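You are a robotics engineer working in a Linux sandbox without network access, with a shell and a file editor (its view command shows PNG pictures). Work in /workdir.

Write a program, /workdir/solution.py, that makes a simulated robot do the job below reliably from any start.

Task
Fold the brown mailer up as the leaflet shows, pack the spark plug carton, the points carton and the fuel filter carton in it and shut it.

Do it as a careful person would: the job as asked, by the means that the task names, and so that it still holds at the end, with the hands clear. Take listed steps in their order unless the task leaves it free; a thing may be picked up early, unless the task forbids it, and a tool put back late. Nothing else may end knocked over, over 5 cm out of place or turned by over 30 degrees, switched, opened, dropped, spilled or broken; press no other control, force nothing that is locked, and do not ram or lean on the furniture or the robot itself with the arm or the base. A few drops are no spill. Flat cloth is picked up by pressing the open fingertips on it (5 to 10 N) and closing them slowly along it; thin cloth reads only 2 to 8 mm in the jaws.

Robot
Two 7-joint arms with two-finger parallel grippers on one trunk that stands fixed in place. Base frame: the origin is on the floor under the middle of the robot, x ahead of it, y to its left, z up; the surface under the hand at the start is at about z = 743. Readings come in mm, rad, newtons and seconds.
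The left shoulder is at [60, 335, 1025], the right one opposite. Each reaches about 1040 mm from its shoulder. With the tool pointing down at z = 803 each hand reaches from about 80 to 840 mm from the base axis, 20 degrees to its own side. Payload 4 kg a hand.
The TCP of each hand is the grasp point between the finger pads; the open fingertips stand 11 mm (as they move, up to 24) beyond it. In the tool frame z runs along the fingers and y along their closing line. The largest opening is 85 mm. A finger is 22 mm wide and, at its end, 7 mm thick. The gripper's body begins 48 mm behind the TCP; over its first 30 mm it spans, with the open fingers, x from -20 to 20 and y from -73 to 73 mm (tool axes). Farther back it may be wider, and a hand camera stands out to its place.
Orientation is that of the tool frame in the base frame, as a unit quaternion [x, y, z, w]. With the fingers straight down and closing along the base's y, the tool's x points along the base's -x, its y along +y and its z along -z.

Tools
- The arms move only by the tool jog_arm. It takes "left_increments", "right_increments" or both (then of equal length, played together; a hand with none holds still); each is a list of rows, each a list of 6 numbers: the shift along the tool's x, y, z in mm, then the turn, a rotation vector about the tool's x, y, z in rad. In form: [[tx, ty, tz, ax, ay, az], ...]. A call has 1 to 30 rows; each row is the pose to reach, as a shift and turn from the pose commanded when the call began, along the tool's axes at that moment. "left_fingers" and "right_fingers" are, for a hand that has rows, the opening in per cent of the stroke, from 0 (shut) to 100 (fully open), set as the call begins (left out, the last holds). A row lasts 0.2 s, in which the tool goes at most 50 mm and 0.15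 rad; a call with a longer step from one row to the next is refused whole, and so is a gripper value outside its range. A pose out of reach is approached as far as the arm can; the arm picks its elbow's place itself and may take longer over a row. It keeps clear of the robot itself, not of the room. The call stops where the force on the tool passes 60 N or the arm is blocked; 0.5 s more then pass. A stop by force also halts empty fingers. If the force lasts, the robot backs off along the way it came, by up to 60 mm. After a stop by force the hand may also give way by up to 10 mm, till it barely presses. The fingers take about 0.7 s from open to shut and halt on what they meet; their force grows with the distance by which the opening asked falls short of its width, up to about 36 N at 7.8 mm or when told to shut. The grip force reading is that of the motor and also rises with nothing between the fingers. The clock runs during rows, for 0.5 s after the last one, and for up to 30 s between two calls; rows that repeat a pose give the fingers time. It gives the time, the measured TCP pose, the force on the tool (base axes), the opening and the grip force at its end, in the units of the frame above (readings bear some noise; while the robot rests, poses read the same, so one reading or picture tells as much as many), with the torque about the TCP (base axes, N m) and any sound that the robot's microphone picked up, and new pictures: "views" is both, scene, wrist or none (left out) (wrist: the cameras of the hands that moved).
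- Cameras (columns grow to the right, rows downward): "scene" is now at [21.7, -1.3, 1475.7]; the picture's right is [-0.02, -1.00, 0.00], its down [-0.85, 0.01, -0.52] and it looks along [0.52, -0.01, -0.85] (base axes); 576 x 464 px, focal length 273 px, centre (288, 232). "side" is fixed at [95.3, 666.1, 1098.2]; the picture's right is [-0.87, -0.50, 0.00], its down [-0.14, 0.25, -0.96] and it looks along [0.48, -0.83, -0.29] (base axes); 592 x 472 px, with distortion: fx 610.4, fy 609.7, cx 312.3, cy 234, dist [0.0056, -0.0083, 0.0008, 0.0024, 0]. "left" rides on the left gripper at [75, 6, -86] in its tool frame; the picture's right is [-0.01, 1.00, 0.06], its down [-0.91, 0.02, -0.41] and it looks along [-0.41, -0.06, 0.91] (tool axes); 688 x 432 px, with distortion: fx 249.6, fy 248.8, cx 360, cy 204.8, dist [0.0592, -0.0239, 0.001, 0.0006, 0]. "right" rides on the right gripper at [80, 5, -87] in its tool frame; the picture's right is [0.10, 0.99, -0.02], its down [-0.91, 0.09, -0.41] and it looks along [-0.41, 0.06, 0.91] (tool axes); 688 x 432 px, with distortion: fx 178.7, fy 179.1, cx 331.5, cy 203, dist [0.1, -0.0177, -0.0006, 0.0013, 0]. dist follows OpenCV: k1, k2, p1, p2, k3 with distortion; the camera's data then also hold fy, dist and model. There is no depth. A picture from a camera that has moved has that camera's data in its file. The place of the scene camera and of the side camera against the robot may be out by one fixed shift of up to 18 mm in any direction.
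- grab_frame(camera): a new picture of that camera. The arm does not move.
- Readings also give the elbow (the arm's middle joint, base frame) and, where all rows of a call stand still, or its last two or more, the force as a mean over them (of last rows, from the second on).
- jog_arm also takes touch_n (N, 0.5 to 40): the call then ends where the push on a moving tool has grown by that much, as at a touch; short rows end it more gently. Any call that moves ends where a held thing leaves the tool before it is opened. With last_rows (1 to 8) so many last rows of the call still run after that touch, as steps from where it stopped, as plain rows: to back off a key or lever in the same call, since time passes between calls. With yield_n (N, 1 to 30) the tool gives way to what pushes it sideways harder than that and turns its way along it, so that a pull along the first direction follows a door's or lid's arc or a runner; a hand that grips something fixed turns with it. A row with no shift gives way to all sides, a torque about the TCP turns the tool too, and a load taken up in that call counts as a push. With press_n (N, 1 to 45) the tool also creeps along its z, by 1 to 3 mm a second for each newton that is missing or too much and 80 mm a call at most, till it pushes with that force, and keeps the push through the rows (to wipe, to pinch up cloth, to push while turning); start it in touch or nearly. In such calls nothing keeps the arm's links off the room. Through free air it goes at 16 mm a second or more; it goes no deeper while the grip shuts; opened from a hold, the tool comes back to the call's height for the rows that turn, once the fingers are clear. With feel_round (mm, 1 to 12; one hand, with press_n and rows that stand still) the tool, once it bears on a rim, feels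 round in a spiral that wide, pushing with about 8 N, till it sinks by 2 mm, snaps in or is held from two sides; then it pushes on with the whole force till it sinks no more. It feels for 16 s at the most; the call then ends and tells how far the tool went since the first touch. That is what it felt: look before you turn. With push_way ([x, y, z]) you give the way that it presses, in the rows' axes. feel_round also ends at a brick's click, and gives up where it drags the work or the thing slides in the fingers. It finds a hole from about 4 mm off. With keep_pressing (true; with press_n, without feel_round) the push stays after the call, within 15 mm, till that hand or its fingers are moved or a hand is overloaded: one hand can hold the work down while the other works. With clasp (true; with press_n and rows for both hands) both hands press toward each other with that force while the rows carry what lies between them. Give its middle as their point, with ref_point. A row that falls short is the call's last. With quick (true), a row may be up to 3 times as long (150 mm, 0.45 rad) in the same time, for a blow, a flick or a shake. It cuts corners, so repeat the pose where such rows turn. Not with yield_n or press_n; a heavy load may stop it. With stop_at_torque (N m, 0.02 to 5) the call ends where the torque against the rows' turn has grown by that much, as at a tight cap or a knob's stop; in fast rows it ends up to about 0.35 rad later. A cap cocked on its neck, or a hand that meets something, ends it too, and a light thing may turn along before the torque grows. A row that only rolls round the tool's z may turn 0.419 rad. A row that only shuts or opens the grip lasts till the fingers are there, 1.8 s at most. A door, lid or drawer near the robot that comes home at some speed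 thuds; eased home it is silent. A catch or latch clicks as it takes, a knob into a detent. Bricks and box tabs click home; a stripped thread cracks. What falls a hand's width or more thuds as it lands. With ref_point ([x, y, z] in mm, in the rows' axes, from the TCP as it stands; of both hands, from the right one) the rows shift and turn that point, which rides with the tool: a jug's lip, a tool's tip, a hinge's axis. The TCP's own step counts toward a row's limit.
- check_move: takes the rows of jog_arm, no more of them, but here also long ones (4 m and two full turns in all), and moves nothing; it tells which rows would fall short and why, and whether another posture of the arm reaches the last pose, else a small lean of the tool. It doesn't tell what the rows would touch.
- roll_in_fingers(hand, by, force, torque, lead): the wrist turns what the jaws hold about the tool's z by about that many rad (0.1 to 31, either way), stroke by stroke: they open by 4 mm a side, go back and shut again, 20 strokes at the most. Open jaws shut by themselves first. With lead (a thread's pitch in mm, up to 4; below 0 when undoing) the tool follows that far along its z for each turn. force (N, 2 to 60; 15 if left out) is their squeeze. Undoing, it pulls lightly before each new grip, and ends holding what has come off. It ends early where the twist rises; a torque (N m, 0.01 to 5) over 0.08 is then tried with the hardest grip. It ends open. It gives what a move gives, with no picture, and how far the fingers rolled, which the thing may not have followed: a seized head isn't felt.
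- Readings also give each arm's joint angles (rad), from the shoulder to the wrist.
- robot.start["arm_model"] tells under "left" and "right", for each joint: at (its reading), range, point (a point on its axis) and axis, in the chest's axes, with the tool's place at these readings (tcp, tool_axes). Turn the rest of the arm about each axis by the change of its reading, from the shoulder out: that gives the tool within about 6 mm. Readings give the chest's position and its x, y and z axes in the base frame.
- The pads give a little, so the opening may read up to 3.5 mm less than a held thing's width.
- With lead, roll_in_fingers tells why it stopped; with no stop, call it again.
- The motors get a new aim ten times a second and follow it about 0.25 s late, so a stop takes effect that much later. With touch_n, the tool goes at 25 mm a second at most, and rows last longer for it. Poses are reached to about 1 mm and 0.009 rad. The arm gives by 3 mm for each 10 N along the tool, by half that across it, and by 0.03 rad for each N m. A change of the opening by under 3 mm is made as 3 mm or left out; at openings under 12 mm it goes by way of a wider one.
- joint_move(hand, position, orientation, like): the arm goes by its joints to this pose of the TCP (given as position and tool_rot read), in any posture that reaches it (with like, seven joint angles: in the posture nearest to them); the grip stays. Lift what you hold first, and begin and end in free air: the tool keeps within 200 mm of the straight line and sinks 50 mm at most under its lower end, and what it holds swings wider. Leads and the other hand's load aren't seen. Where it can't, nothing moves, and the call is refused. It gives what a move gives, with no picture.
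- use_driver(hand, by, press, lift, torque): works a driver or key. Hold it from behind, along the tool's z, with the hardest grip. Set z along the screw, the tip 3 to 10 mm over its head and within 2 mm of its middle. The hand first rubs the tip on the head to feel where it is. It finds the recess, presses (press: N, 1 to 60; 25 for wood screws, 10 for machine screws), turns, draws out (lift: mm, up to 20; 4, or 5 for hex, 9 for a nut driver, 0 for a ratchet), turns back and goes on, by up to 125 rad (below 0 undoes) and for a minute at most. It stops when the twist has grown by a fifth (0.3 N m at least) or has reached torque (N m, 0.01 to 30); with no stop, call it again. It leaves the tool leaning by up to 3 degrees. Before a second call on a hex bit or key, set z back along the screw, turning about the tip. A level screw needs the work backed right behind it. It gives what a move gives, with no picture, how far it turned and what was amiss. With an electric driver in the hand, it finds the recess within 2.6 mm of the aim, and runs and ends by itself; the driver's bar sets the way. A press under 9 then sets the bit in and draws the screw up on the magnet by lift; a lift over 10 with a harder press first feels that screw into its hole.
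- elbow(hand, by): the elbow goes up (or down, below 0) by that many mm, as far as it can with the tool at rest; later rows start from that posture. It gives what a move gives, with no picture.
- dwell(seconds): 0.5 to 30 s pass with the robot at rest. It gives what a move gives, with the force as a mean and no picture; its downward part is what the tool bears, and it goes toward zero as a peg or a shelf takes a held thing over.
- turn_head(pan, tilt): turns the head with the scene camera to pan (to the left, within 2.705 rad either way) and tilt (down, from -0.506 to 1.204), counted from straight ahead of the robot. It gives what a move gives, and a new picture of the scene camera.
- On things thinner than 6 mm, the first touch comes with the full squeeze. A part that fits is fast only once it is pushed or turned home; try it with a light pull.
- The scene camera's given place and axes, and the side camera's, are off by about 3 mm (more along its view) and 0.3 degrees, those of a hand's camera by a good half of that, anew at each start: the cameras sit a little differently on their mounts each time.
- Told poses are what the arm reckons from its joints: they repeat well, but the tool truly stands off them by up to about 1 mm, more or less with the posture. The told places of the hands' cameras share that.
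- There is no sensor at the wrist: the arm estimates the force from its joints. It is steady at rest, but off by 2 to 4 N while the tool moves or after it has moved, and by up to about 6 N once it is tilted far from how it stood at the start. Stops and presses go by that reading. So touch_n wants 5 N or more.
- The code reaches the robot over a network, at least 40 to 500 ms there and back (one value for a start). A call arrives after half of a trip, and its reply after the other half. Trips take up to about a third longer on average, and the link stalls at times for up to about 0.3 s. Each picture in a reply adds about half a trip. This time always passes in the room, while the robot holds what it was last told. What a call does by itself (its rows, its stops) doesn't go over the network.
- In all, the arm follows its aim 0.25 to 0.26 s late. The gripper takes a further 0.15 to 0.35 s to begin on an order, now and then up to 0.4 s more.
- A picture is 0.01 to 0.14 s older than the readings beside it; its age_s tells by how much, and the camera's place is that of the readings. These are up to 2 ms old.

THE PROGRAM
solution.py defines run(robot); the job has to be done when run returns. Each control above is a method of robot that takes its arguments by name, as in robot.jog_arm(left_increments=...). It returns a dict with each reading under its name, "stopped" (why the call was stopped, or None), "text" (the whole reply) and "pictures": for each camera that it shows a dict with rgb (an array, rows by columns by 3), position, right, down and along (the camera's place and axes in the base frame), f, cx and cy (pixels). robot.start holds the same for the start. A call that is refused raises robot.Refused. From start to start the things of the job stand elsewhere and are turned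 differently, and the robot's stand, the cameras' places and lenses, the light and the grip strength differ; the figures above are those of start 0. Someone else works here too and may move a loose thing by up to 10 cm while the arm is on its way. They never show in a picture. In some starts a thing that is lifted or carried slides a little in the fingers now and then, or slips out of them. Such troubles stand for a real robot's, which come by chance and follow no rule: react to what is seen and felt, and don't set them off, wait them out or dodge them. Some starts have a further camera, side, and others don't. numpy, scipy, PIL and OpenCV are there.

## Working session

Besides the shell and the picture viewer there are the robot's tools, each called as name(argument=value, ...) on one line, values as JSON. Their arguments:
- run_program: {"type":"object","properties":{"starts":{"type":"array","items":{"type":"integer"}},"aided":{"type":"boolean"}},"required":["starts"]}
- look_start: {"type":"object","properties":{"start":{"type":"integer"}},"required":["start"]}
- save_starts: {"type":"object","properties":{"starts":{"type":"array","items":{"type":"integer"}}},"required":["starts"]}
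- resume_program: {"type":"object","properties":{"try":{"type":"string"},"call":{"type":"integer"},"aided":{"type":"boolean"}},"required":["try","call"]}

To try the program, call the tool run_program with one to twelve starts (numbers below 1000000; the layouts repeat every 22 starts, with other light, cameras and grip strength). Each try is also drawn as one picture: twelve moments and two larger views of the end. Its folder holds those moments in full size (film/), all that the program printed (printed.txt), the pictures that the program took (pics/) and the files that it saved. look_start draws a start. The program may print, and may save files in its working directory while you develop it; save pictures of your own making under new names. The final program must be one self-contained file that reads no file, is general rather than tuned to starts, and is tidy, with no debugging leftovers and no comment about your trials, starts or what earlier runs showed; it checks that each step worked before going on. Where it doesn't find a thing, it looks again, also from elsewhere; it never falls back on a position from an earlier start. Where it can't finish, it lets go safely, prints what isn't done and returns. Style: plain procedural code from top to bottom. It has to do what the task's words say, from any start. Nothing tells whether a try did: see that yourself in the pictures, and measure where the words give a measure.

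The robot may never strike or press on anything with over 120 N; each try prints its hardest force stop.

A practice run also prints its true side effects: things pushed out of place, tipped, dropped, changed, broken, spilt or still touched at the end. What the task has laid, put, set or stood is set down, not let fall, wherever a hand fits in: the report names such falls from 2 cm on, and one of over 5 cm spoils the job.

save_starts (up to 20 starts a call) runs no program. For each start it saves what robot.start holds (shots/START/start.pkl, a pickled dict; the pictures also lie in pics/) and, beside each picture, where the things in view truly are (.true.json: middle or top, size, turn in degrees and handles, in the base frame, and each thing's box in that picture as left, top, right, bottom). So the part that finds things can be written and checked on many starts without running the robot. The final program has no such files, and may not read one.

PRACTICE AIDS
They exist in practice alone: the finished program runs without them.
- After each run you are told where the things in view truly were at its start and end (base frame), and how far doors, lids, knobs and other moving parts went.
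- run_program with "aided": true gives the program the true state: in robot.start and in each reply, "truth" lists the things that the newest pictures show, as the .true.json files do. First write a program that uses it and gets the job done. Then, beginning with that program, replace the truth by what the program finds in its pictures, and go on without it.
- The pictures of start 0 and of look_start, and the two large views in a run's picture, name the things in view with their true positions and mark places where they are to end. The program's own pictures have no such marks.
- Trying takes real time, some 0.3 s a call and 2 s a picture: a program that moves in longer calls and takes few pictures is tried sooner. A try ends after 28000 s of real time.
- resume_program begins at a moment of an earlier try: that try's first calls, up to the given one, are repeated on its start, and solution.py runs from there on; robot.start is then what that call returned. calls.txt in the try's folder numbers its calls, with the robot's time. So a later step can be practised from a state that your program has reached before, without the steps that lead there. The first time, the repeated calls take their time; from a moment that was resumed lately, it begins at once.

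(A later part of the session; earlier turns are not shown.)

```bash
cd /workdir
for d in runs/06[234]_*; do echo -n "${d:5}:"; grep click $d/log.txt | sed -E 's/^[0-9]+ (....)[^ ]* .*F\(([^)]*)\) *(g[0-9\/]*)? heard: (click)(, click)?.*/\1 \3\5/' | tr '\n' ';' | sed 's/, click/+/g; s/lock //g'; echo " n=$(grep -c 'lock_side' $d/log.txt)"; done; grep -h -m1 'out of reach' runs/064_start19/log.txt | cut -c60-300
```

```text
062_start0:g9/36+;g10/36+; n=28
062_start1:g10/23+;g10/23+; n=29
062_start2:g9/25+;g10/33+; n=22
062_start3:230 lock_side:1058 l(96,-2,19) F(6,5,40) g9/41 J1=2.93 EL394 heard: click+ Rinner=98 Rtop=82 back=86;g10/31+; n=23
062_start6:g10/33+;g10/32+; n=32
062_start7:g10/27+;g10/26+; n=34
062_start8: n=0
063_start10:g10/32+;g15/1+; n=29
063_start11:g10/30+;g10/38+; n=25
063_start12:g10/44+;g10/35+; n=28
063_start15:g10/20+;g10/15+; n=29
063_start19: n=0
063_start3:g10/41+;g10/41+; n=28
063_start8:g9/27+;g9/27+; n=29
063_start9:g9/41+;g10/42+; n=40
064_start13:g9/25+;g9/25+; n=33
064_start14:g10/24+;g10/29+; n=24
064_start16:g10/24+;g10/31+; n=29
064_start17:g10/21+;g9/21+; n=33
064_start18:g10/29+;g9/23+; n=28
064_start19:g10/31+;hold +; n=32
064_start20:g9/23+;g9/20+; n=23
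064_start21:g10/38+;g10/26+; n=27
1.94 right hand out of reach, approached as far as the arm can: row 5 (row 5: joint 4 at its end (1 is at the shoulder); short by 6.0 mm and 0.052 rad) tuck=113 lid=67
```

```bash
cd /workdir && wc -l p/*.py && cat p/1_motion.py
```

```text
  209 p/1_motion.py
  264 p/2_vision.py
  401 p/3_find.py
  478 p/4_fold.py
 1352 total
"""Fold the brown mailer, pack the three cartons in it and shut it.

The flat blank is first slid in front of the robot, its lid toward the robot. Then one hand holds
it down while the other folds. Lengths are in mm, angles in degrees and forces in N.

Most poses are given in the mailer's own frame: the origin lies on the table under the middle of
its floor, Y points to the lid, Z up, and X to the side of the left hand. "side" is +1 for the
left hand and that end of the mailer, -1 for the right hand and the other end.
"""
import cv2
import numpy as np
from scipy.spatial.transform import Rotation

HAND = {1: "left", -1: "right"}
FINGERS_DOWN = np.array([[0.0, -1, 0], [-1, 0, 0], [0, 0, -1]])
COMPLIANCE = np.array([0.65, 0.65, 0.55])  # mm for each N
FULL_GAP = 85.0

# What the program knows: the robot, its last readings, the commanded poses and all it has found.
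state = {}


# ---------------------------------------------------------------- geometry

def cos_sin(angle):
    return np.cos(np.radians(angle)), np.sin(np.radians(angle))


def wrap(angle):
    return (angle + 180) % 360 - 180


def rotation(axis, angle):
    c, s = cos_sin(angle)
    i, j = {"x": (1, 2), "y": (2, 0), "z": (0, 1)}[axis]
    matrix = np.eye(3)
    matrix[i, i], matrix[i, j], matrix[j, i], matrix[j, j] = c, -s, s, c
    return matrix


def pose(position, matrix=np.eye(3)):
    result = np.eye(4)
    result[:3, :3], result[:3, 3] = matrix, position
    return result


def transform(frame, points):
    return np.asarray(points, float) @ frame[:3, :3].T + frame[:3, 3]


def local(frame, points):
    return (np.asarray(points, float) - frame[:3, 3]) @ frame[:3, :3]


def on_table(x, y, yaw):
    return pose((x, y, state["mailer"]["z"]), rotation("z", yaw))


def mailer_frame():
    return on_table(state["mailer"]["x"], state["mailer"]["y"], state["mailer"]["yaw"])


def tip_length(gap):
    """How far the fingertips stand beyond the TCP."""
    return float(np.interp(gap, [0, 20, 43, 65, 85], [24, 24, 22.3, 17.8, 11]))


def tip(x, y, z, lean_x=0, lean_y=0, spin=0, gap=0, edge=(0, 0), frame=None):
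    """The TCP pose that puts the fingertips at x, y, z of the mailer's frame (or of another).

    The hand leans toward +X and +Y by lean_x and lean_y. With no spin the fingers close along X
    and the camera is on the -Y side. edge is the point of the tips that is meant, in tool x, y.
    """
    frame = mailer_frame() if frame is None else frame
    matrix = rotation("x", -lean_y) @ rotation("y", lean_x) @ rotation("z", spin) @ FINGERS_DOWN
    return frame @ pose((x, y, z), matrix) @ pose((-edge[0], -edge[1], -tip_length(gap)))


def tip_over(x, y, height, heading=0, gap=0, lean_back=0):
    """The same over a point of the base frame; at heading 0 the camera is on the far side."""
    return tip(0, 0, height, 0, lean_back, heading, gap, frame=on_table(x, y, 90))


def shifted(target, x=0, y=0, z=0):
    return pose(mailer_frame()[:3, :3] @ [x, y, z]) @ target


# ---------------------------------------------------------------- moving the hands

def reading(side, name):
    return state["readings"][HAND[side] + "_" + name]


def measured(side):
    return pose(reading(side, "position"), Rotation.from_quat(reading(side, "tool_rot")).as_matrix())


def measured_tip(side):
    return local(mailer_frame(), transform(measured(side), (0, 0, tip_length(0))))


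def felt_force(side):
    return mailer_frame()[:3, :3].T @ reading(side, "force")


def take_up_error(*sides):
    """In free air: count further moves from where the hands truly are."""
    for side in sides:
        state["aim"][side] = measured(side)


def increment(start, end):
    change = np.linalg.inv(start) @ end
    return np.r_[change[:3, 3], Rotation.from_matrix(change[:3, :3]).as_rotvec()]


def split_pose(side, target):
    """Fingertip, lean and heading; the heading is unwrapped into the range of that wrist."""
    back = -target[:3, 2]
    axis = np.cross([0, 0, 1], back)
    lean = axis / max(np.linalg.norm(axis), 1e-9) * np.arccos(np.clip(back[2], -1, 1))
    camera = Rotation.from_rotvec(-lean).apply(target[:3, 0])
    heading = wrap(np.degrees(np.arctan2(camera[1], camera[0])) + 15 * side) - 15 * side
    return np.r_[target[:3, 3] - tip_length(0) * back, lean[:2], heading]


def join_pose(parts):
    lean = Rotation.from_rotvec([parts[3], parts[4], 0]).as_matrix()
    matrix = lean @ rotation("z", parts[5]) @ np.diag([1.0, -1, -1])
    return pose(parts[:3] - tip_length(0) * matrix[:, 2], matrix)


def poses_between(side, start, end, count):
    return [join_pose(parts) for parts in np.linspace(split_pose(side, start), split_pose(side, end), count + 1)]


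def rows_needed(side, start, end, step):
    poses = poses_between(side, start, end, 6)
    changes = np.array([increment(a, b) for a, b in zip(poses, poses[1:])])
    shift, turn = np.linalg.norm(changes[:, :3], axis=1).max(), np.linalg.norm(changes[:, 3:], axis=1).max()
    return int(6 * max(shift / step, turn / 0.14)) + 1


def move_hands(paths, step=40, gap=None, touch=None):
    """Move hands together through their lists of poses, by step mm a row. Tells if a touch ended it."""
    rows = {side: [state["aim"][side]] for side in paths}
    for targets in zip(*paths.values()):
        count = max(rows_needed(side, rows[side][-1], target, step) for side, target in zip(paths, targets))
        for side, target in zip(paths, targets):
            rows[side] += poses_between(side, rows[side][-1], target, count)[1:]
    done, total, halts = 1, max(map(len, rows.values())), 0
    while done < total:
        orders = {} if touch is None else {"touch_n": touch}
        for side in paths:
            batch = rows[side][done:done + 30]
            orders[HAND[side] + "_increments"] = [increment(state["aim"][side], row).tolist() for row in batch]
            if gap is not None:
                orders[HAND[side] + "_fingers"] = float(np.clip(100 * gap / FULL_GAP, 0, 100))
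        reply = state["readings"] = state["robot"].jog_arm(**orders)
        state["clicks"] += reply["text"].count("click")
        if not reply["stopped"] and "out of reach" not in reply["text"]:
            done = min(done + 30, total)
            state["aim"].update({side: rows[side][done - 1] for side in paths})
            continue
        # A stop slackens both hands, so one that holds the mailer down has to press again.
        take_up_error(*(HAND if reply["stopped"] else paths))
        let_go = "left the tool" in reply["text"] and halts < 5
        if not let_go and "as much as was asked" not in reply["text"]:
            raise RuntimeError("a move fell short: " + (reply["stopped"] or "out of reach"))
        for side in set(state["holding"]) - set(paths):
            press(side, state["holding"][side])
        if not let_go:
            return True
        halts += 1
        done += int(reply["text"].split("stopped in row ")[1].split()[0].strip(":")) - 1
    return False


def move(side, *targets, step=40, gap=None, touch=None):
    return move_hands({side: targets}, step, gap, touch)


def set_gap(side, gap):
    move(side, *[state["aim"][side]] * 3, gap=gap)


def squeeze(side, target, until):
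    """Shut the fingers, again and again while card gives way in them. Tells if they got that far."""
    for _ in range(5):
        move(side, target, target, gap=0)
        if reading(side, "finger_gap") < until:
            return True
    return False


def press(side, force, rounds=3, longest=25):
    """Shift the hand's aim till it feels that force."""
    for _ in range(rounds):
        excess = felt_force(side) - force
        if np.abs(excess).max() < 2.5:
            return
        change = excess * COMPLIANCE
        move(side, shifted(state["aim"][side], *change * min(1, longest / np.linalg.norm(change))), step=6)


def wait(seconds):
    state["readings"] = state["robot"].dwell(seconds=seconds)
```

```bash
cd /workdir && cat p/2_vision.py
```

```text
# ---------------------------------------------------------------- shapes of the things

CARD = 3.0  # its thickness; the creases lie half way through it
FLOOR_X, FLOOR_Y = 98.2, 56.5  # half the floor, to the creases
WALL = 58.0
LID_X, LID_LENGTH = 87.0, 109.6
EAR_X = 95.0

# Usual length, width and height; the true ones are measured.
CARTON_SIZE = {"spark plug": (88, 25, 25), "points": (55, 41, 24), "fuel filter": (70, 36, 25)}


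def rectangle(x0, x1, y0, y1):
    return [(x0, y0), (x1, y0), (x1, y1), (x0, y1)]


def slab(outline, height):
    return np.array([(x, y, z) for z in (0, height) for x, y in outline], float)


def blank_panels():
    """name: (parent, a point of the crease, its axis, the sense of folding in, outline when flat)."""
    tuck = [(82, 224), (82, 256), (76, 270), (62, 276)]
    ear = np.array([(95, 59.5), (147, 59.5), (147, 96), (122, 111), (95, 112)])
    wing = np.array([(87, 118), (102, 122), (117, 134), (136, 164), (136, 202), (87, 218)])
    inner = np.array([(163.1, -54), (219, -51), (222, -30), (222, 30), (219, 51), (163.1, 54)])
    panels = {
        "floor": (None, (0, 0), "x", 1, rectangle(-FLOOR_X, FLOOR_X, -FLOOR_Y, FLOOR_Y)),
        "front": ("floor", (0, -FLOOR_Y), "x", -1, rectangle(-EAR_X, EAR_X, -114.5, -FLOOR_Y)),
        "back": ("floor", (0, FLOOR_Y), "x", 1, rectangle(-EAR_X, EAR_X, FLOOR_Y, 114.4)),
        "lid": ("back", (0, 114.4), "x", 1, rectangle(-LID_X, LID_X, 114.4, 224)),
        "tuck": ("lid", (0, 224), "x", 1, tuck + [(-x, y) for x, y in tuck]),
    }
    for side in HAND:
        x0, x1, x2 = side * FLOOR_X, side * 156.3, side * 163.1
        panels["front ear", side] = ("front", (side * EAR_X, 0), "y", -side, ear * (side, -1))
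        panels["back ear", side] = ("back", (side * EAR_X, 0), "y", -side, ear * (side, 1))
        panels["wing", side] = ("lid", (side * LID_X, 0), "y", -side, wing * (side, 1))
        panels["outer", side] = ("floor", (x0, 0), "y", -side, rectangle(x0, x1, -58, 58))
        panels["top", side] = (("outer", side), (x1, 0), "y", -side, rectangle(x1, x2, -56, 56))
        panels["inner", side] = (("top", side), (x2, 0), "y", -side, inner * (side, 1))
    return panels


PANELS = blank_panels()


def mailer_solids(mailer):
    """The corners of every panel in the base frame, for the mailer's place and its fold angles."""
    frames = {None: pose((mailer["x"], mailer["y"], mailer["z"]), rotation("z", mailer["yaw"]))}
    solids = []
    for name, (parent, point, axis, sense, outline) in PANELS.items():
        crease, matrix = np.array([*point, CARD / 2]), rotation(axis, sense * mailer.get(name, 0))
        frames[name] = frames[parent] @ pose(crease - matrix @ crease, matrix)
        solids.append(transform(frames[name], slab(outline, CARD)))
    return solids


def carton_solids(carton):
    x, y = carton["length"] / 2, carton["width"] / 2
    corners = slab(rectangle(-x, x, -y, y), carton["height"])
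    return [transform(on_table(carton["x"], carton["y"], carton["yaw"]), corners)]


def finger_solids(side):
    half = reading(side, "finger_gap") / 2
    end = tip_length(2 * half) + 3
    pad = [(half - 3, end), (half + 17, end), (half + 17, end - 45), (half - 3, end - 45)]
    links = [(half - 3, end - 38), (half + 36, end - 44), (70, -58), (70, -75), (0, -75)]
    return [transform(measured(side), [(x, way * y, z) for x in (-width, width) for y, z in outline])
            for way in (1, -1) for width, outline in ((13, pad), (21, links))]


# ---------------------------------------------------------------- seeing

MAP_STEP = 4
MAP = np.dstack(np.meshgrid(np.arange(40, 1280, MAP_STEP), np.arange(-860, 860, MAP_STEP), indexing="ij"))


def project(view, points):
    seen = local(view["frame"], points)
    return seen[..., :2] / np.maximum(seen[..., 2:], 5) * view["focal"] + view["centre"]


def from_above(view, image, height=0):
    """An image of that view, laid onto the map of the table at some height over it."""
    points = np.dstack([MAP, np.full(MAP.shape[:2], state["mailer"]["z"] + height)])
    return cv2.remap(np.float32(image), np.float32(project(view, points)), None, cv2.INTER_LINEAR)


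def table_colour(view, colour):
    """The table is the greenest of what lies in front of the robot."""
    ahead = (np.abs(MAP[..., 0] - 650) < 200) & (np.abs(MAP[..., 1]) < 480)
    samples = from_above(view, cv2.blur(colour, (5, 5)))[ahead]
    samples = samples[samples[:, 2] > np.log(50)]
    if len(samples) < 200:
        raise RuntimeError("the table is not in view")
    middle = np.median(samples[samples[:, 0] <= np.percentile(samples[:, 0], 15)], axis=0)
    for _ in range(3):
        middle = np.median(samples[np.linalg.norm(samples[:, :2] - middle[:2], axis=1) < 0.1], axis=0)
    return middle


def make_view(camera, picture):
    """Undistort a picture, and tell how much redder, bluer and lighter than the table each pixel is."""
    fx, fy, cx, cy = picture["f"], picture.get("fy", picture["f"]), picture["cx"], picture["cy"]
    rgb = np.ascontiguousarray(picture["rgb"])
    if picture.get("dist") is not None:
        rgb = cv2.undistort(rgb, np.array([[fx, 0, cx], [0, fy, cy], [0, 0, 1.0]]), np.array(picture["dist"], float))
    axes = np.array([picture["right"], picture["down"], picture["along"]]).T
    frame = pose(picture["position"], axes) @ pose(state["camera shift"].get(camera, (0, 0, 0)))
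    view = {"frame": frame, "focal": (fx, fy), "centre": (cx, cy)}
    red, green, blue = cv2.split(np.log(cv2.GaussianBlur(np.float32(rgb), (0, 0), 0.7) + 4))
    colour = np.dstack([red - green, blue - green, green])
    if camera not in state["table colour"]:
        state["table colour"][camera] = table_colour(view, colour)
    view["red"], view["blue"], view["light"] = cv2.split(colour - state["table colour"][camera])
    fingers = [solid for side in HAND if HAND[side] == camera for solid in finger_solids(side)]
    view["lit"] = (rgb.max(axis=2) > 22) & (silhouette(view, fingers) == 0)
    return view


def look(*cameras):
    return [make_view(camera, state["robot"].grab_frame(camera=camera)["pictures"][camera]) for camera in cameras]


def ramp(values, zero, one):
    return np.clip((values - zero) / (one - zero), 0, 1)


def is_table(view):
    return ramp(np.hypot(view["red"], view["blue"]), 0.13, 0.06) * view["lit"]


def card_evidence(view, elsewhere=-0.5):
    """+1 on brown card, -1 on the table, and less sure on other things, which may hide either."""
    brown = 0.86 * view["red"] - 0.51 * view["blue"]
    limit = 0.12 + 0.3 * ramp(brown, 0.2, 0.8)
    either = ramp(np.abs(0.51 * view["red"] + 0.86 * view["blue"]), limit, limit - 0.05)
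    return ((2 * ramp(brown, 0.08, 0.3) - 1) * either + elsewhere * (1 - either)) * view["lit"]


def carton_colour(view, name):
    red, blue = view["red"], view["blue"]
    if name == "spark plug":
        return ramp(-blue - red, 0.1, 0.3) * ramp(red, 0.05, 0.15) * ramp(view["light"], -0.9, -0.6)
    if name == "points":
        return ramp(red + np.minimum(blue, 0), 0.35, 0.6) * view["lit"]
    return ramp(blue - red, 0.2, 0.45) * ramp(blue, 0.15, 0.3) * view["lit"]


def carton_evidence(view, name):
    """+1 on a carton's colour and its white label, -1 on card and table."""
    ground = np.abs(card_evidence(view, 0))
    label = ramp(np.hypot(view["red"] - 0.14, view["blue"] - 0.07), 0.3, 0.2) * (1 - ground) * view["lit"]
    carton = np.maximum(carton_colour(view, name), label * ramp(view["light"], -0.5, -0.2))
    return carton - ground * (1 - carton)


def silhouette(view, solids):
    mask = np.zeros(view["red"].shape, np.uint8)
    for corners in solids:
        pixels = np.int32(np.clip(project(view, corners), -3000, 3000) * 16)
        cv2.fillConvexPoly(mask, cv2.convexHull(pixels), 1, cv2.LINE_8, 4)
    return mask


def agreement(views, evidence, solids):
    return sum(float(np.vdot(image, np.float32(silhouette(view, solids)))) for view, image in zip(views, evidence))


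def fit_shape(views, evidence, solids_of, guess, steps, joint_steps=()):
    """Vary the named values of the guess, each alone and some jointly, till the shape covers the most evidence."""
    best = agreement(views, evidence, solids_of(guess))
    for scale in (8, 4, 2, 1, 0.5):
        for _ in range(12):
            before = best
            for changes in [{name: step} for name, step in steps.items()] + list(joint_steps):
                for way in (scale, -scale):
                    trial = {**guess, **{name: guess[name] + way * step for name, step in changes.items()}}
                    score = agreement(views, evidence, solids_of(trial))
                    if score > best + 1:
                        best, guess = score, trial
                        break
            if best == before:
                break
    return guess


def draw_on_map(image, solids, origin):
    for corners in solids:
        cells = np.int32(np.round((corners[:, :2] - origin) / MAP_STEP))
        cv2.fillConvexPoly(image, cv2.convexHull(cells[:, ::-1].copy()), 1)


def largest_patch(mask):
    count, labels, stats, _ = cv2.connectedComponentsWithStats(np.uint8(mask))
    return labels == 1 + np.argmax(stats[1:, cv2.CC_STAT_AREA]) if count > 1 else labels > 0


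def without_specks(mask, size):
    return cv2.morphologyEx(np.uint8(mask), cv2.MORPH_OPEN, np.ones((size, size), np.uint8)) > 0


def find_table(views):
    """The table's frame (from the middle of its front edge), its half width and the leaflet's foot."""
    bare = np.any([without_specks(from_above(view, cv2.blur(is_table(view), (3, 3))
                                             * (np.abs(view["light"]) < 0.7)) > 0.6, 7) for view in views], axis=0)
    _, labels, stats, _ = cv2.connectedComponentsWithStats(np.uint8(bare))
    bare &= stats[labels, cv2.CC_STAT_AREA] > 2500
    if not bare.any():
        return False
    centre, (depth, width), yaw = cv2.minAreaRect(np.float32(MAP[bare]))
    if depth > width:
        depth, width, yaw = width, depth, yaw + 90
    table = on_table(*centre, (yaw + 90) % 180 - 90) @ pose((-depth / 2, 0, 0))
    spots = (MAP - table[:2, 3]) @ table[:2, :2]
    card = np.zeros(bare.shape, np.uint8)
    draw_on_map(card, mailer_solids(state["mailer"]), MAP[0, 0])
    behind = (np.abs(spots[..., 0] - 0.7 * depth) < 0.2 * depth) & (np.abs(spots[..., 1]) < 0.25 * width)
    leaflet = spots[largest_patch(without_specks(behind & ~bare & (card == 0), 9))]
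    if width < 800 or len(leaflet) < 300:
        return False
    state.update({"table": table, "half width": width / 2,
                  "leaflet": (leaflet[:, 0].min(), leaflet[:, 1].min(), leaflet[:, 1].max())})
    return True


def search_mailer(views):
    """The rough place of the mailer, folded as it now is, anywhere on the table."""
    mailer = state["mailer"]
    evidence = np.clip(sum(from_above(view, card_evidence(view, 0), CARD) for view in views), -1, 1)
    half, best = 75, -np.inf
    for yaw in range(-180, 180, 4):
        shape = np.zeros((2 * half + 1, 2 * half + 1), np.float32)
        draw_on_map(shape, mailer_solids({**mailer, "x": 0, "y": 0, "yaw": yaw}), -half * MAP_STEP)
        _, score, _, (column, row) = cv2.minMaxLoc(cv2.filter2D(evidence, -1, shape, borderType=cv2.BORDER_CONSTANT))
        if score > best:
            best, found = score, {**mailer, "x": float(MAP[row, column, 0]), "y": float(MAP[row, column, 1]), "yaw": yaw}
    return found


def misfit(views, evidence, solids):
    """The share of what is seen along the shape's outline that speaks against it."""
    wrong = seen = 0.0
    for view, image in zip(views, evidence):
        mask = silhouette(view, solids)
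        rim = cv2.morphologyEx(mask, cv2.MORPH_GRADIENT, np.ones((17, 17), np.uint8)) > 0
        votes = np.where(mask, image, -image)[rim]
        wrong, seen = wrong - votes[votes < 0].sum(), seen + np.abs(votes).sum()
    return wrong / seen if seen > 1000 else 1.0


def search_carton(views, name):
    """The rough place of a carton on the table, by its colour, or None."""
    table = state["table"]
    spots = (MAP - table[:2, 3]) @ table[:2, :2]
    within = (np.abs(spots[..., 0] - 300) < 290) & (np.abs(spots[..., 1]) < state["half width"] - 15)
    colour = sum(from_above(view, carton_colour(view, name), 18) for view in views) * within
    bare = sum(from_above(view, is_table(view), 18) for view in views)
    _, score, _, (column, row) = cv2.minMaxLoc(cv2.GaussianBlur(colour, (0, 0), 4) * (bare < 0.9))
    return np.float64(MAP[row, column]) if score > 0.12 else None
```

```bash
cd /workdir && cat p/3_find.py
```

```text
# ---------------------------------------------------------------- looking round

ELBOW_IN = [0.98, 0.27, 0.92, 2.0, -0.33, 0.48, 0.12]  # keeps an arm off what stands beside the table
ELBOW_UP = [0.25, 0.38, -0.4, 2.04, 0.2, 0.78, 2.0]  # lets the hand turn its camera to the robot


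def take_posture(side, target, posture):
    """Go there by the joints; in two stages where the hand would sag too far in one."""
    def go(place, joints):
        state["readings"] = state["robot"].joint_move(
            hand=HAND[side], position=place[:3, 3].tolist(),
            orientation=Rotation.from_matrix(place[:3, :3]).as_quat().tolist(), like=list(map(float, joints)))
        take_up_error(side)

    try:
        go(target, posture)
    except state["robot"].Refused:
        go(poses_between(side, measured(side), target, 2)[1], np.mean([reading(side, "joint angles"), posture], axis=0))
        go(target, posture)


def survey_pose(side, spread=250):
    return tip_over(560, side * spread + 0.6 * state["table"][1, 3], 230, lean_back=30)


def watch_pose(side, high=False):
    return tip(side * 190, 140, 270, 0, 15) if high else tip(side * 180, 10, 160, 0, 15)


def survey(spread=250):
    move_hands({side: [survey_pose(side, spread)] for side in HAND}, gap=0)
    take_up_error(*HAND)
    return look("left", "right", "scene")


def scan_folds(views, evidence, mailer, folds):
    """Try these folds less far folded, all together; where the views don't tell, they stay as expected."""
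    def shape(share):
        return {**mailer, **{fold: share * mailer[fold] for fold in folds}}

    return shape(max(np.linspace(0, 1, 11), key=lambda share: agreement(views, evidence, mailer_solids(shape(share)))
                     + 150 * share))


def fit_mailer(views, folds=(), far_views=()):
    """Find the mailer's place and the angles of these and all loose folds. Tells if the shape matches the views."""
    locked = all(state["mailer"].get(("outer", side), 0) > 80 and ("outer", side) not in folds for side in HAND)
    loose = [fold for fold in (["lid"] if locked else ["front", "back", "lid"]) if fold in state["mailer"]]
    steps = {**{fold: 2 for fold in [*loose, *folds]}, "x": 1, "y": 1, "yaw": 0.4}
    if not state["height felt"]:
        steps["z"] = 1
    joint_steps = [{"back": 2, "lid": -2.8}, {"x": 1, "front": 1, "back": -1, "lid": 1}] if "back" in loose else []
    evidence = [card_evidence(view) for view in views]
    for lost in (False, True):
        mailer = search_mailer([*views, *far_views]) if lost else state["mailer"]
        mailer = scan_folds(views, evidence, mailer, folds)
        mailer = fit_shape(views, evidence, mailer_solids, mailer, steps, joint_steps)
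        if misfit(views, evidence, mailer_solids(mailer)) < 0.12:
            state["mailer"] = mailer
            return True
    return False


def find_mailer(folds=()):
    for spread in (250, 130, 350):
        views = survey(spread)
        if fit_mailer(views[:2], folds, views[2:]):
            return
    raise RuntimeError("the mailer is not to be found")


def rest_arms():
    for side in HAND:
        take_posture(side, survey_pose(side), ELBOW_IN)


def close_views():
    """Views of the mailer from the left and the right hand, first from high up, then from close by."""
    move_hands({side: [watch_pose(side), survey_pose(side)] for side in HAND}, gap=0)
    rest_arms()
    views = []
    for high in (True, False):
        move_hands({side: [watch_pose(side, high)] for side in HAND})
        take_up_error(*HAND)
        views += look("left", "right")
    return views


def watch_mailer(*folds):
    """Measure the mailer's place and these folds; if it has gone, look for it from farther off."""
    for _ in range(3):
        before = mailer_frame()
        views = close_views()
        if not fit_mailer(views, folds):
            find_mailer(folds)
        elif np.linalg.norm((mailer_frame() - before)[:2, 3]) < 40:
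            return views
    raise RuntimeError("the mailer can't be made out")


def ear_angle(views, ear):
    """An ear stands before other card, so it is told by the flutes in its upper edge."""
    roughness = [cv2.blur(np.abs(cv2.Laplacian(view["light"], -1)) * view["lit"], (3, 3)) for view in views]

    def score(angle):
        corners = mailer_solids({**state["mailer"], ear: angle})[list(PANELS).index(ear)].reshape(2, -1, 3).mean(axis=0)
        edge = np.array([np.linspace(corners[2], corners[3], 12), np.linspace(corners[3], corners[4], 16)[:12]])
        return sum(np.percentile(cv2.remap(image, np.float32(project(view, edge)), None, cv2.INTER_LINEAR), 30)
                   for view, image in zip(views, roughness))

    return max(range(-60, 130, 3), key=score)


def seen_place(views):
    evidence = [card_evidence(view) for view in views]
    mailer = fit_shape(views, evidence, mailer_solids, state["mailer"], {"x": 0.6, "y": 0.6, "z": 0.8, "yaw": 0.3})
    return np.array([mailer["x"], mailer["y"], mailer["z"]])


def true_up_cameras():
    """A camera's error turns with its hand, so it drops out of two views a half turn apart."""
    places = []
    for side in HAND:
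        move(-side, survey_pose(-side, 320))
        for way in (side, -side):
            move(side, tip(50 * side - 30 * way, 50, 190, -15 * way, 0, 90 * way))
            places.append(seen_place(look(HAND[side])))
    true = np.r_[np.mean(places, axis=0)[:2], state["mailer"]["z"]]
    views = close_views()
    for camera, own in (("left", views[0::2]), ("right", views[1::2])):
        state["camera shift"][camera] = np.clip((true - seen_place(own)) @ own[0]["frame"][:3, :3], -8, 8)


def look_round():
    """Bring the arms into their working posture, and find the table, the leaflet and the blank."""
    views = look("left", "right", "scene")
    state["mailer"] = search_mailer(views)
    state["table"] = np.eye(4)
    find_table(views)
    rest_arms()
    for spread in (250, 130, 350):
        views = survey(spread) + views
        if fit_mailer(views[:2], (), views[2:]) and find_table(views):
            return views
    raise RuntimeError("the table and the blank are not to be found")


# ---------------------------------------------------------------- handling cartons

SHOULDER_X, SHOULDER_Y = 60, 335
UPRIGHT_REACH = 700  # from under the shoulder, with the fingers straight down
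HAND_LENGTH = 334  # from the wrist to the fingertips
GRIP_HEIGHT = 9  # of the fingertips over a carton's bottom


def nearer_side(place):
    return 1 if place[1] > state["work place"][1] else -1


def from_shoulder(side, places):
    return places - np.array([SHOULDER_X, side * SHOULDER_Y])


def spot_carton(name, views=()):
    place = search_carton(views, name) if views else None
    for spread in (250, 130, 350):
        if place is None:
            place = search_carton(survey(spread), name)
    if place is None:
        raise RuntimeError(f"the {name} carton is not to be found")
    return place


def measure_carton(views, name):
    """The place and size of a carton, or None if these views don't show it."""
    place = search_carton(views, name)
    if place is None:
        return None
    evidence = [carton_evidence(view, name) for view in views]
    size = dict(zip(("length", "width", "height"), CARTON_SIZE[name]))
    guesses = [{"x": place[0], "y": place[1], "yaw": yaw, **size} for yaw in range(0, 180, 10)]
    guess = max(guesses, key=lambda trial: agreement(views, evidence, carton_solids(trial)))
    steps = {"x": 1, "y": 1, "yaw": 1.5}
    guess = fit_shape(views, evidence, carton_solids, guess, steps)
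    return fit_shape(views, evidence, carton_solids, guess, {"length": 0.8, "width": 0.8, **steps})


def hover_over_carton(name):
    """Bring a hand's camera right over the carton, wherever it now lies."""
    side, height = None, 130
    for _ in range(8):
        x, y = place = state["cartons"][name]
        side = side or nearer_side(place)
        lean = np.clip((x - 450) / 10, 0, 35)
        if height > 100:
            move_hands({side: [survey_pose(side)], -side: [survey_pose(-side)]})
        move(side, tip_over(x - 30, y, height, gap=FULL_GAP, lean_back=lean), gap=FULL_GAP)
        take_up_error(side)
        carton = measure_carton(look(HAND[side]), name)
        if carton is None:
            move(side, shifted(state["aim"][side], z=200 - height))
            state["cartons"][name], side, height = spot_carton(name), None, 130
            continue
        state["cartons"][name] = np.array([carton["x"], carton["y"]])
        if height < 100 and np.linalg.norm(state["cartons"][name] - place) < 15:
            return side, carton
        height = 75
    raise RuntimeError(f"the {name} carton can't be made out")


def grip_heading(side, carton, by_ends):
    """Of the two ways round, the one that suits the wrist and keeps the camera off the leaflet."""
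    def cost(heading):
        camera = local(state["table"], [*np.array([carton["x"], carton["y"]]) + 100 * np.array(cos_sin(heading)), 0])
        room = min(leaflet_distance(camera[:2]), state["half width"] - abs(camera[1]))
        return abs(wrap(heading - 15 * side)) + (70 if room < 10 else 0)

    heading = carton["yaw"] + (90 if by_ends else 0)
    return min(heading, heading + 180, key=cost)


def leaflet_distance(spots):
    front, right, left = state["leaflet"]
    beside = np.maximum(np.maximum(right - spots[..., 1], spots[..., 1] - left), 0)
    return np.hypot(np.maximum(front - spots[..., 0], 0), beside)


def holds_carton(side):
    return reading(side, "grasp_force") > 8 and reading(side, "finger_gap") > 15


def pick_carton(name, by_ends):
    """Grip a carton lightly and lift it a little. Gives the hand and the pose of the grip."""
    for _ in range(4):
        side, carton = hover_over_carton(name)
        size = carton["length" if by_ends else "width"]
        gap = min(size + 20, FULL_GAP)
        away = from_shoulder(side, state["cartons"][name])
        distance, bearing = np.linalg.norm(away), np.degrees(np.arctan2(away[1], away[0]))
        lean = np.degrees(np.arcsin(np.clip((distance - UPRIGHT_REACH - 15) / HAND_LENGTH, 0, 0.65)))
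        grip = tip(0, 0, 0, 0, lean, grip_heading(side, carton, by_ends) - bearing, size,
                   frame=on_table(carton["x"], carton["y"], bearing + 90))
        lowest = 11 * abs(grip[2, 0]) + (gap / 2 + 7) * abs(grip[2, 1])
        grip = shifted(grip, z=max(GRIP_HEIGHT, lowest + 3))
        move(side, shifted(grip, z=65), shifted(grip, z=26), gap=gap)
        take_up_error(side)
        if not move(side, grip, step=5, touch=7):
            for short in (3, 7, 11):
                set_gap(side, size - short)
                if holds_carton(side):
                    break
            move(side, shifted(grip, z=12), step=6)
            if holds_carton(side):
                return side, grip
        set_gap(side, gap)
        move(side, shifted(grip, z=120))
    raise RuntimeError(f"the {name} carton can't be picked up")


def set_down(side, target):
    """Lower what the hand holds till it stands, and let go."""
    move(side, shifted(target, z=-1), step=4, touch=6)
    set_gap(side, reading(side, "finger_gap") + 9)


# ---------------------------------------------------------------- making room

PIVOT = (0, 45, 0)  # the middle of the flat blank
BLANK_RADIUS = 240


def choose_work_place():
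    """Within both hands' reach, with the tuck flap over the table's front edge."""
    table = state["table"]
    middle = transform(table, (200, 0, 0))[1]
    y = middle + np.clip(10 - 0.5 * middle, -40, 60)
    edge = table[0, 3] + (y - 45 - table[1, 3]) * table[0, 1] / table[1, 1]
    return np.array([np.clip(530, edge + 120, edge + 250), y])


def plan_slide():
    """The blank's way to the work place, as x and y of its middle and its yaw."""
    start = np.r_[transform(mailer_frame(), PIVOT)[:2], 90 + wrap(state["mailer"]["yaw"] - 90)]
    end = np.r_[transform(on_table(*state["work place"], 90), PIVOT)[:2], 90]
    if abs(start[2] - 90) < 15:
        return [start, end]
    spot = local(state["table"], [*end[:2], 0])
    spot[0] = min(max(spot[0], 130), state["leaflet"][0] - BLANK_RADIUS - 25)
    spot = transform(state["table"], spot)[:2]
    return [start, np.r_[spot, start[2]], np.r_[spot, 90], end]


def blank_frame(waypoint):
    return on_table(*waypoint) @ pose(-np.array(PIVOT))


def in_the_way(places):
    """Whether a carton there would be met by the sliding blank or by the folding hands."""
    way = plan_slide()
    swept = np.zeros(MAP.shape[:2], np.uint8)
    for start, end in zip(way, way[1:]):
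        for waypoint in np.linspace(start, end, 24):
            x, y = blank_frame(waypoint)[:2, 3]
            draw_on_map(swept, mailer_solids({**state["mailer"], "x": x, "y": y, "yaw": waypoint[2]}), MAP[0, 0])
    hands = [slab(rectangle(-385, 385, -35, 35), 1), slab(rectangle(-305, 305, -150, 150), 1)]
    draw_on_map(swept, [transform(blank_frame(way[-1]), corners) for corners in hands], MAP[0, 0])
    room = cv2.distanceTransform(1 - swept, cv2.DIST_L2, 5) * MAP_STEP
    cells = np.int32((places - MAP[0, 0]) / MAP_STEP)
    return room[cells[..., 0], cells[..., 1]] < 58


def parking_place(side, name):
    spots = (MAP - state["table"][:2, 3]) @ state["table"][:2, :2]
    reach = np.linalg.norm(from_shoulder(side, MAP), axis=2)
    margins = [spots[..., 0] - 70, state["half width"] - 105 - np.abs(spots[..., 1]),
               leaflet_distance(spots) - 100, reach - 300, UPRIGHT_REACH - 10 - reach]
    margins += [np.linalg.norm(MAP - place, axis=2) - 125 for other, place in state["cartons"].items() if other != name]
    cost = np.linalg.norm(MAP - state["cartons"][name], axis=2) + sum(np.minimum(margin, 0) ** 2 for margin in margins)
    cost[in_the_way(MAP) | (side * (MAP[..., 1] - state["work place"][1]) < 0)] = np.inf
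    return np.float64(MAP.reshape(-1, 2)[np.argmin(cost)])


def park_carton(name):
    """Stand a carton where it is out of the way and easily reached."""
    for _ in range(3):
        side, grip = pick_carton(name, by_ends=False)
        place = parking_place(side, name)
        target = pose([*place - state["cartons"][name], 0]) @ grip
        move(side, shifted(grip, z=34), shifted(target, z=34), shifted(target, z=12), step=25)
        carried = holds_carton(side)
        if carried:
            set_down(side, target)
            state["cartons"][name] = place
        move(side, shifted(target, z=120))
        if carried:
            return
    raise RuntimeError(f"the {name} carton keeps slipping")


def clear_work_place(views):
    for name in CARTON_SIZE:
        state["cartons"][name] = spot_carton(name, views)
    for name in sorted(CARTON_SIZE, key=lambda name: -abs(state["cartons"][name][1] - state["work place"][1])):
        if in_the_way(state["cartons"][name]):
            park_carton(name)


def slide_grips(frames):
    """Two points of the blank that keep the hands side by side and within reach all the way."""
    points = [(x, y, 0) for y, xs in ((-85, (-60, 0, 60)), (-30, (-125, -65, 65, 125)), (30, (-125, -65, 65, 125)),
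                                      (85, (-115, 115)), (170, (-55, 0, 55))) for x in xs]
    tracks = {point: np.array([transform(frame, point)[:2] for frame in frames]) for point in points}

    def merit(pair):
        left, right = tracks[pair[0]], tracks[pair[1]]
        reach = np.linalg.norm([from_shoulder(1, left), from_shoulder(-1, right)], axis=2).max()
        beyond = max(reach + 15 - UPRIGHT_REACH, 360 - min(left[:, 0].min(), right[:, 0].min()), 0)
        return min((left - right)[:, 1].min(), 240) - 3 * beyond - 0.2 * np.linalg.norm(np.mean(pair, 0) - PIVOT)

    return dict(zip(HAND, max(((a, b) for a in points for b in points), key=merit)))


def slide_stroke(way):
    """Press two fingertips on the blank, feeling the table's height, and lead it along the way."""
    waypoints = [way[0]] + [w for a, b in zip(way, way[1:]) for w in np.linspace(a, b, int(abs(b[2] - a[2]) / 8) + 2)[1:]]
    grips = slide_grips([blank_frame(waypoint) for waypoint in waypoints])
    spin = 90 - (way[0][2] + way[-1][2]) / 2

    def paths(waypoints, height):
        return {side: [tip(*grips[side][:2], height, spin=spin, frame=blank_frame(waypoint))
                       for waypoint in waypoints] for side in HAND}

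    move_hands(paths(way[:1], 70), gap=0)
    move_hands(paths(way[:1], 16))
    take_up_error(*HAND)
    if not move_hands(paths(way[:1], -20), step=3, touch=6):
        raise RuntimeError("the table is not felt")
    state["mailer"]["z"] += np.mean([measured_tip(side)[2] for side in HAND]) - CARD
    state["height felt"] = True
    move_hands(paths(way[:1], -2), step=4)
    move_hands(paths(waypoints, -2), step=15)
    move_hands({side: [measured(side)] for side in HAND}, step=4)
    move_hands({side: [shifted(state["aim"][side], z=70)] for side in HAND}, step=15)


def place_blank():
    """Slide the blank to the work place, a quarter turn at a time."""
    for _ in range(10):
        find_mailer()
        way = plan_slide()
        turn = way[-1][2] - way[0][2]
        if state["height felt"] and abs(turn) < 3 and np.linalg.norm(way[-1][:2] - way[0][:2]) < 9:
            return
        if np.linalg.norm(way[1][:2] - way[0][:2]) > 70:
            way = way[:2]
        elif abs(turn) > 90:
            way = way[:2] + [way[1] + (0, 0, 0.55 * turn)]
        slide_stroke(way)
    raise RuntimeError("the blank doesn't slide into place")
```

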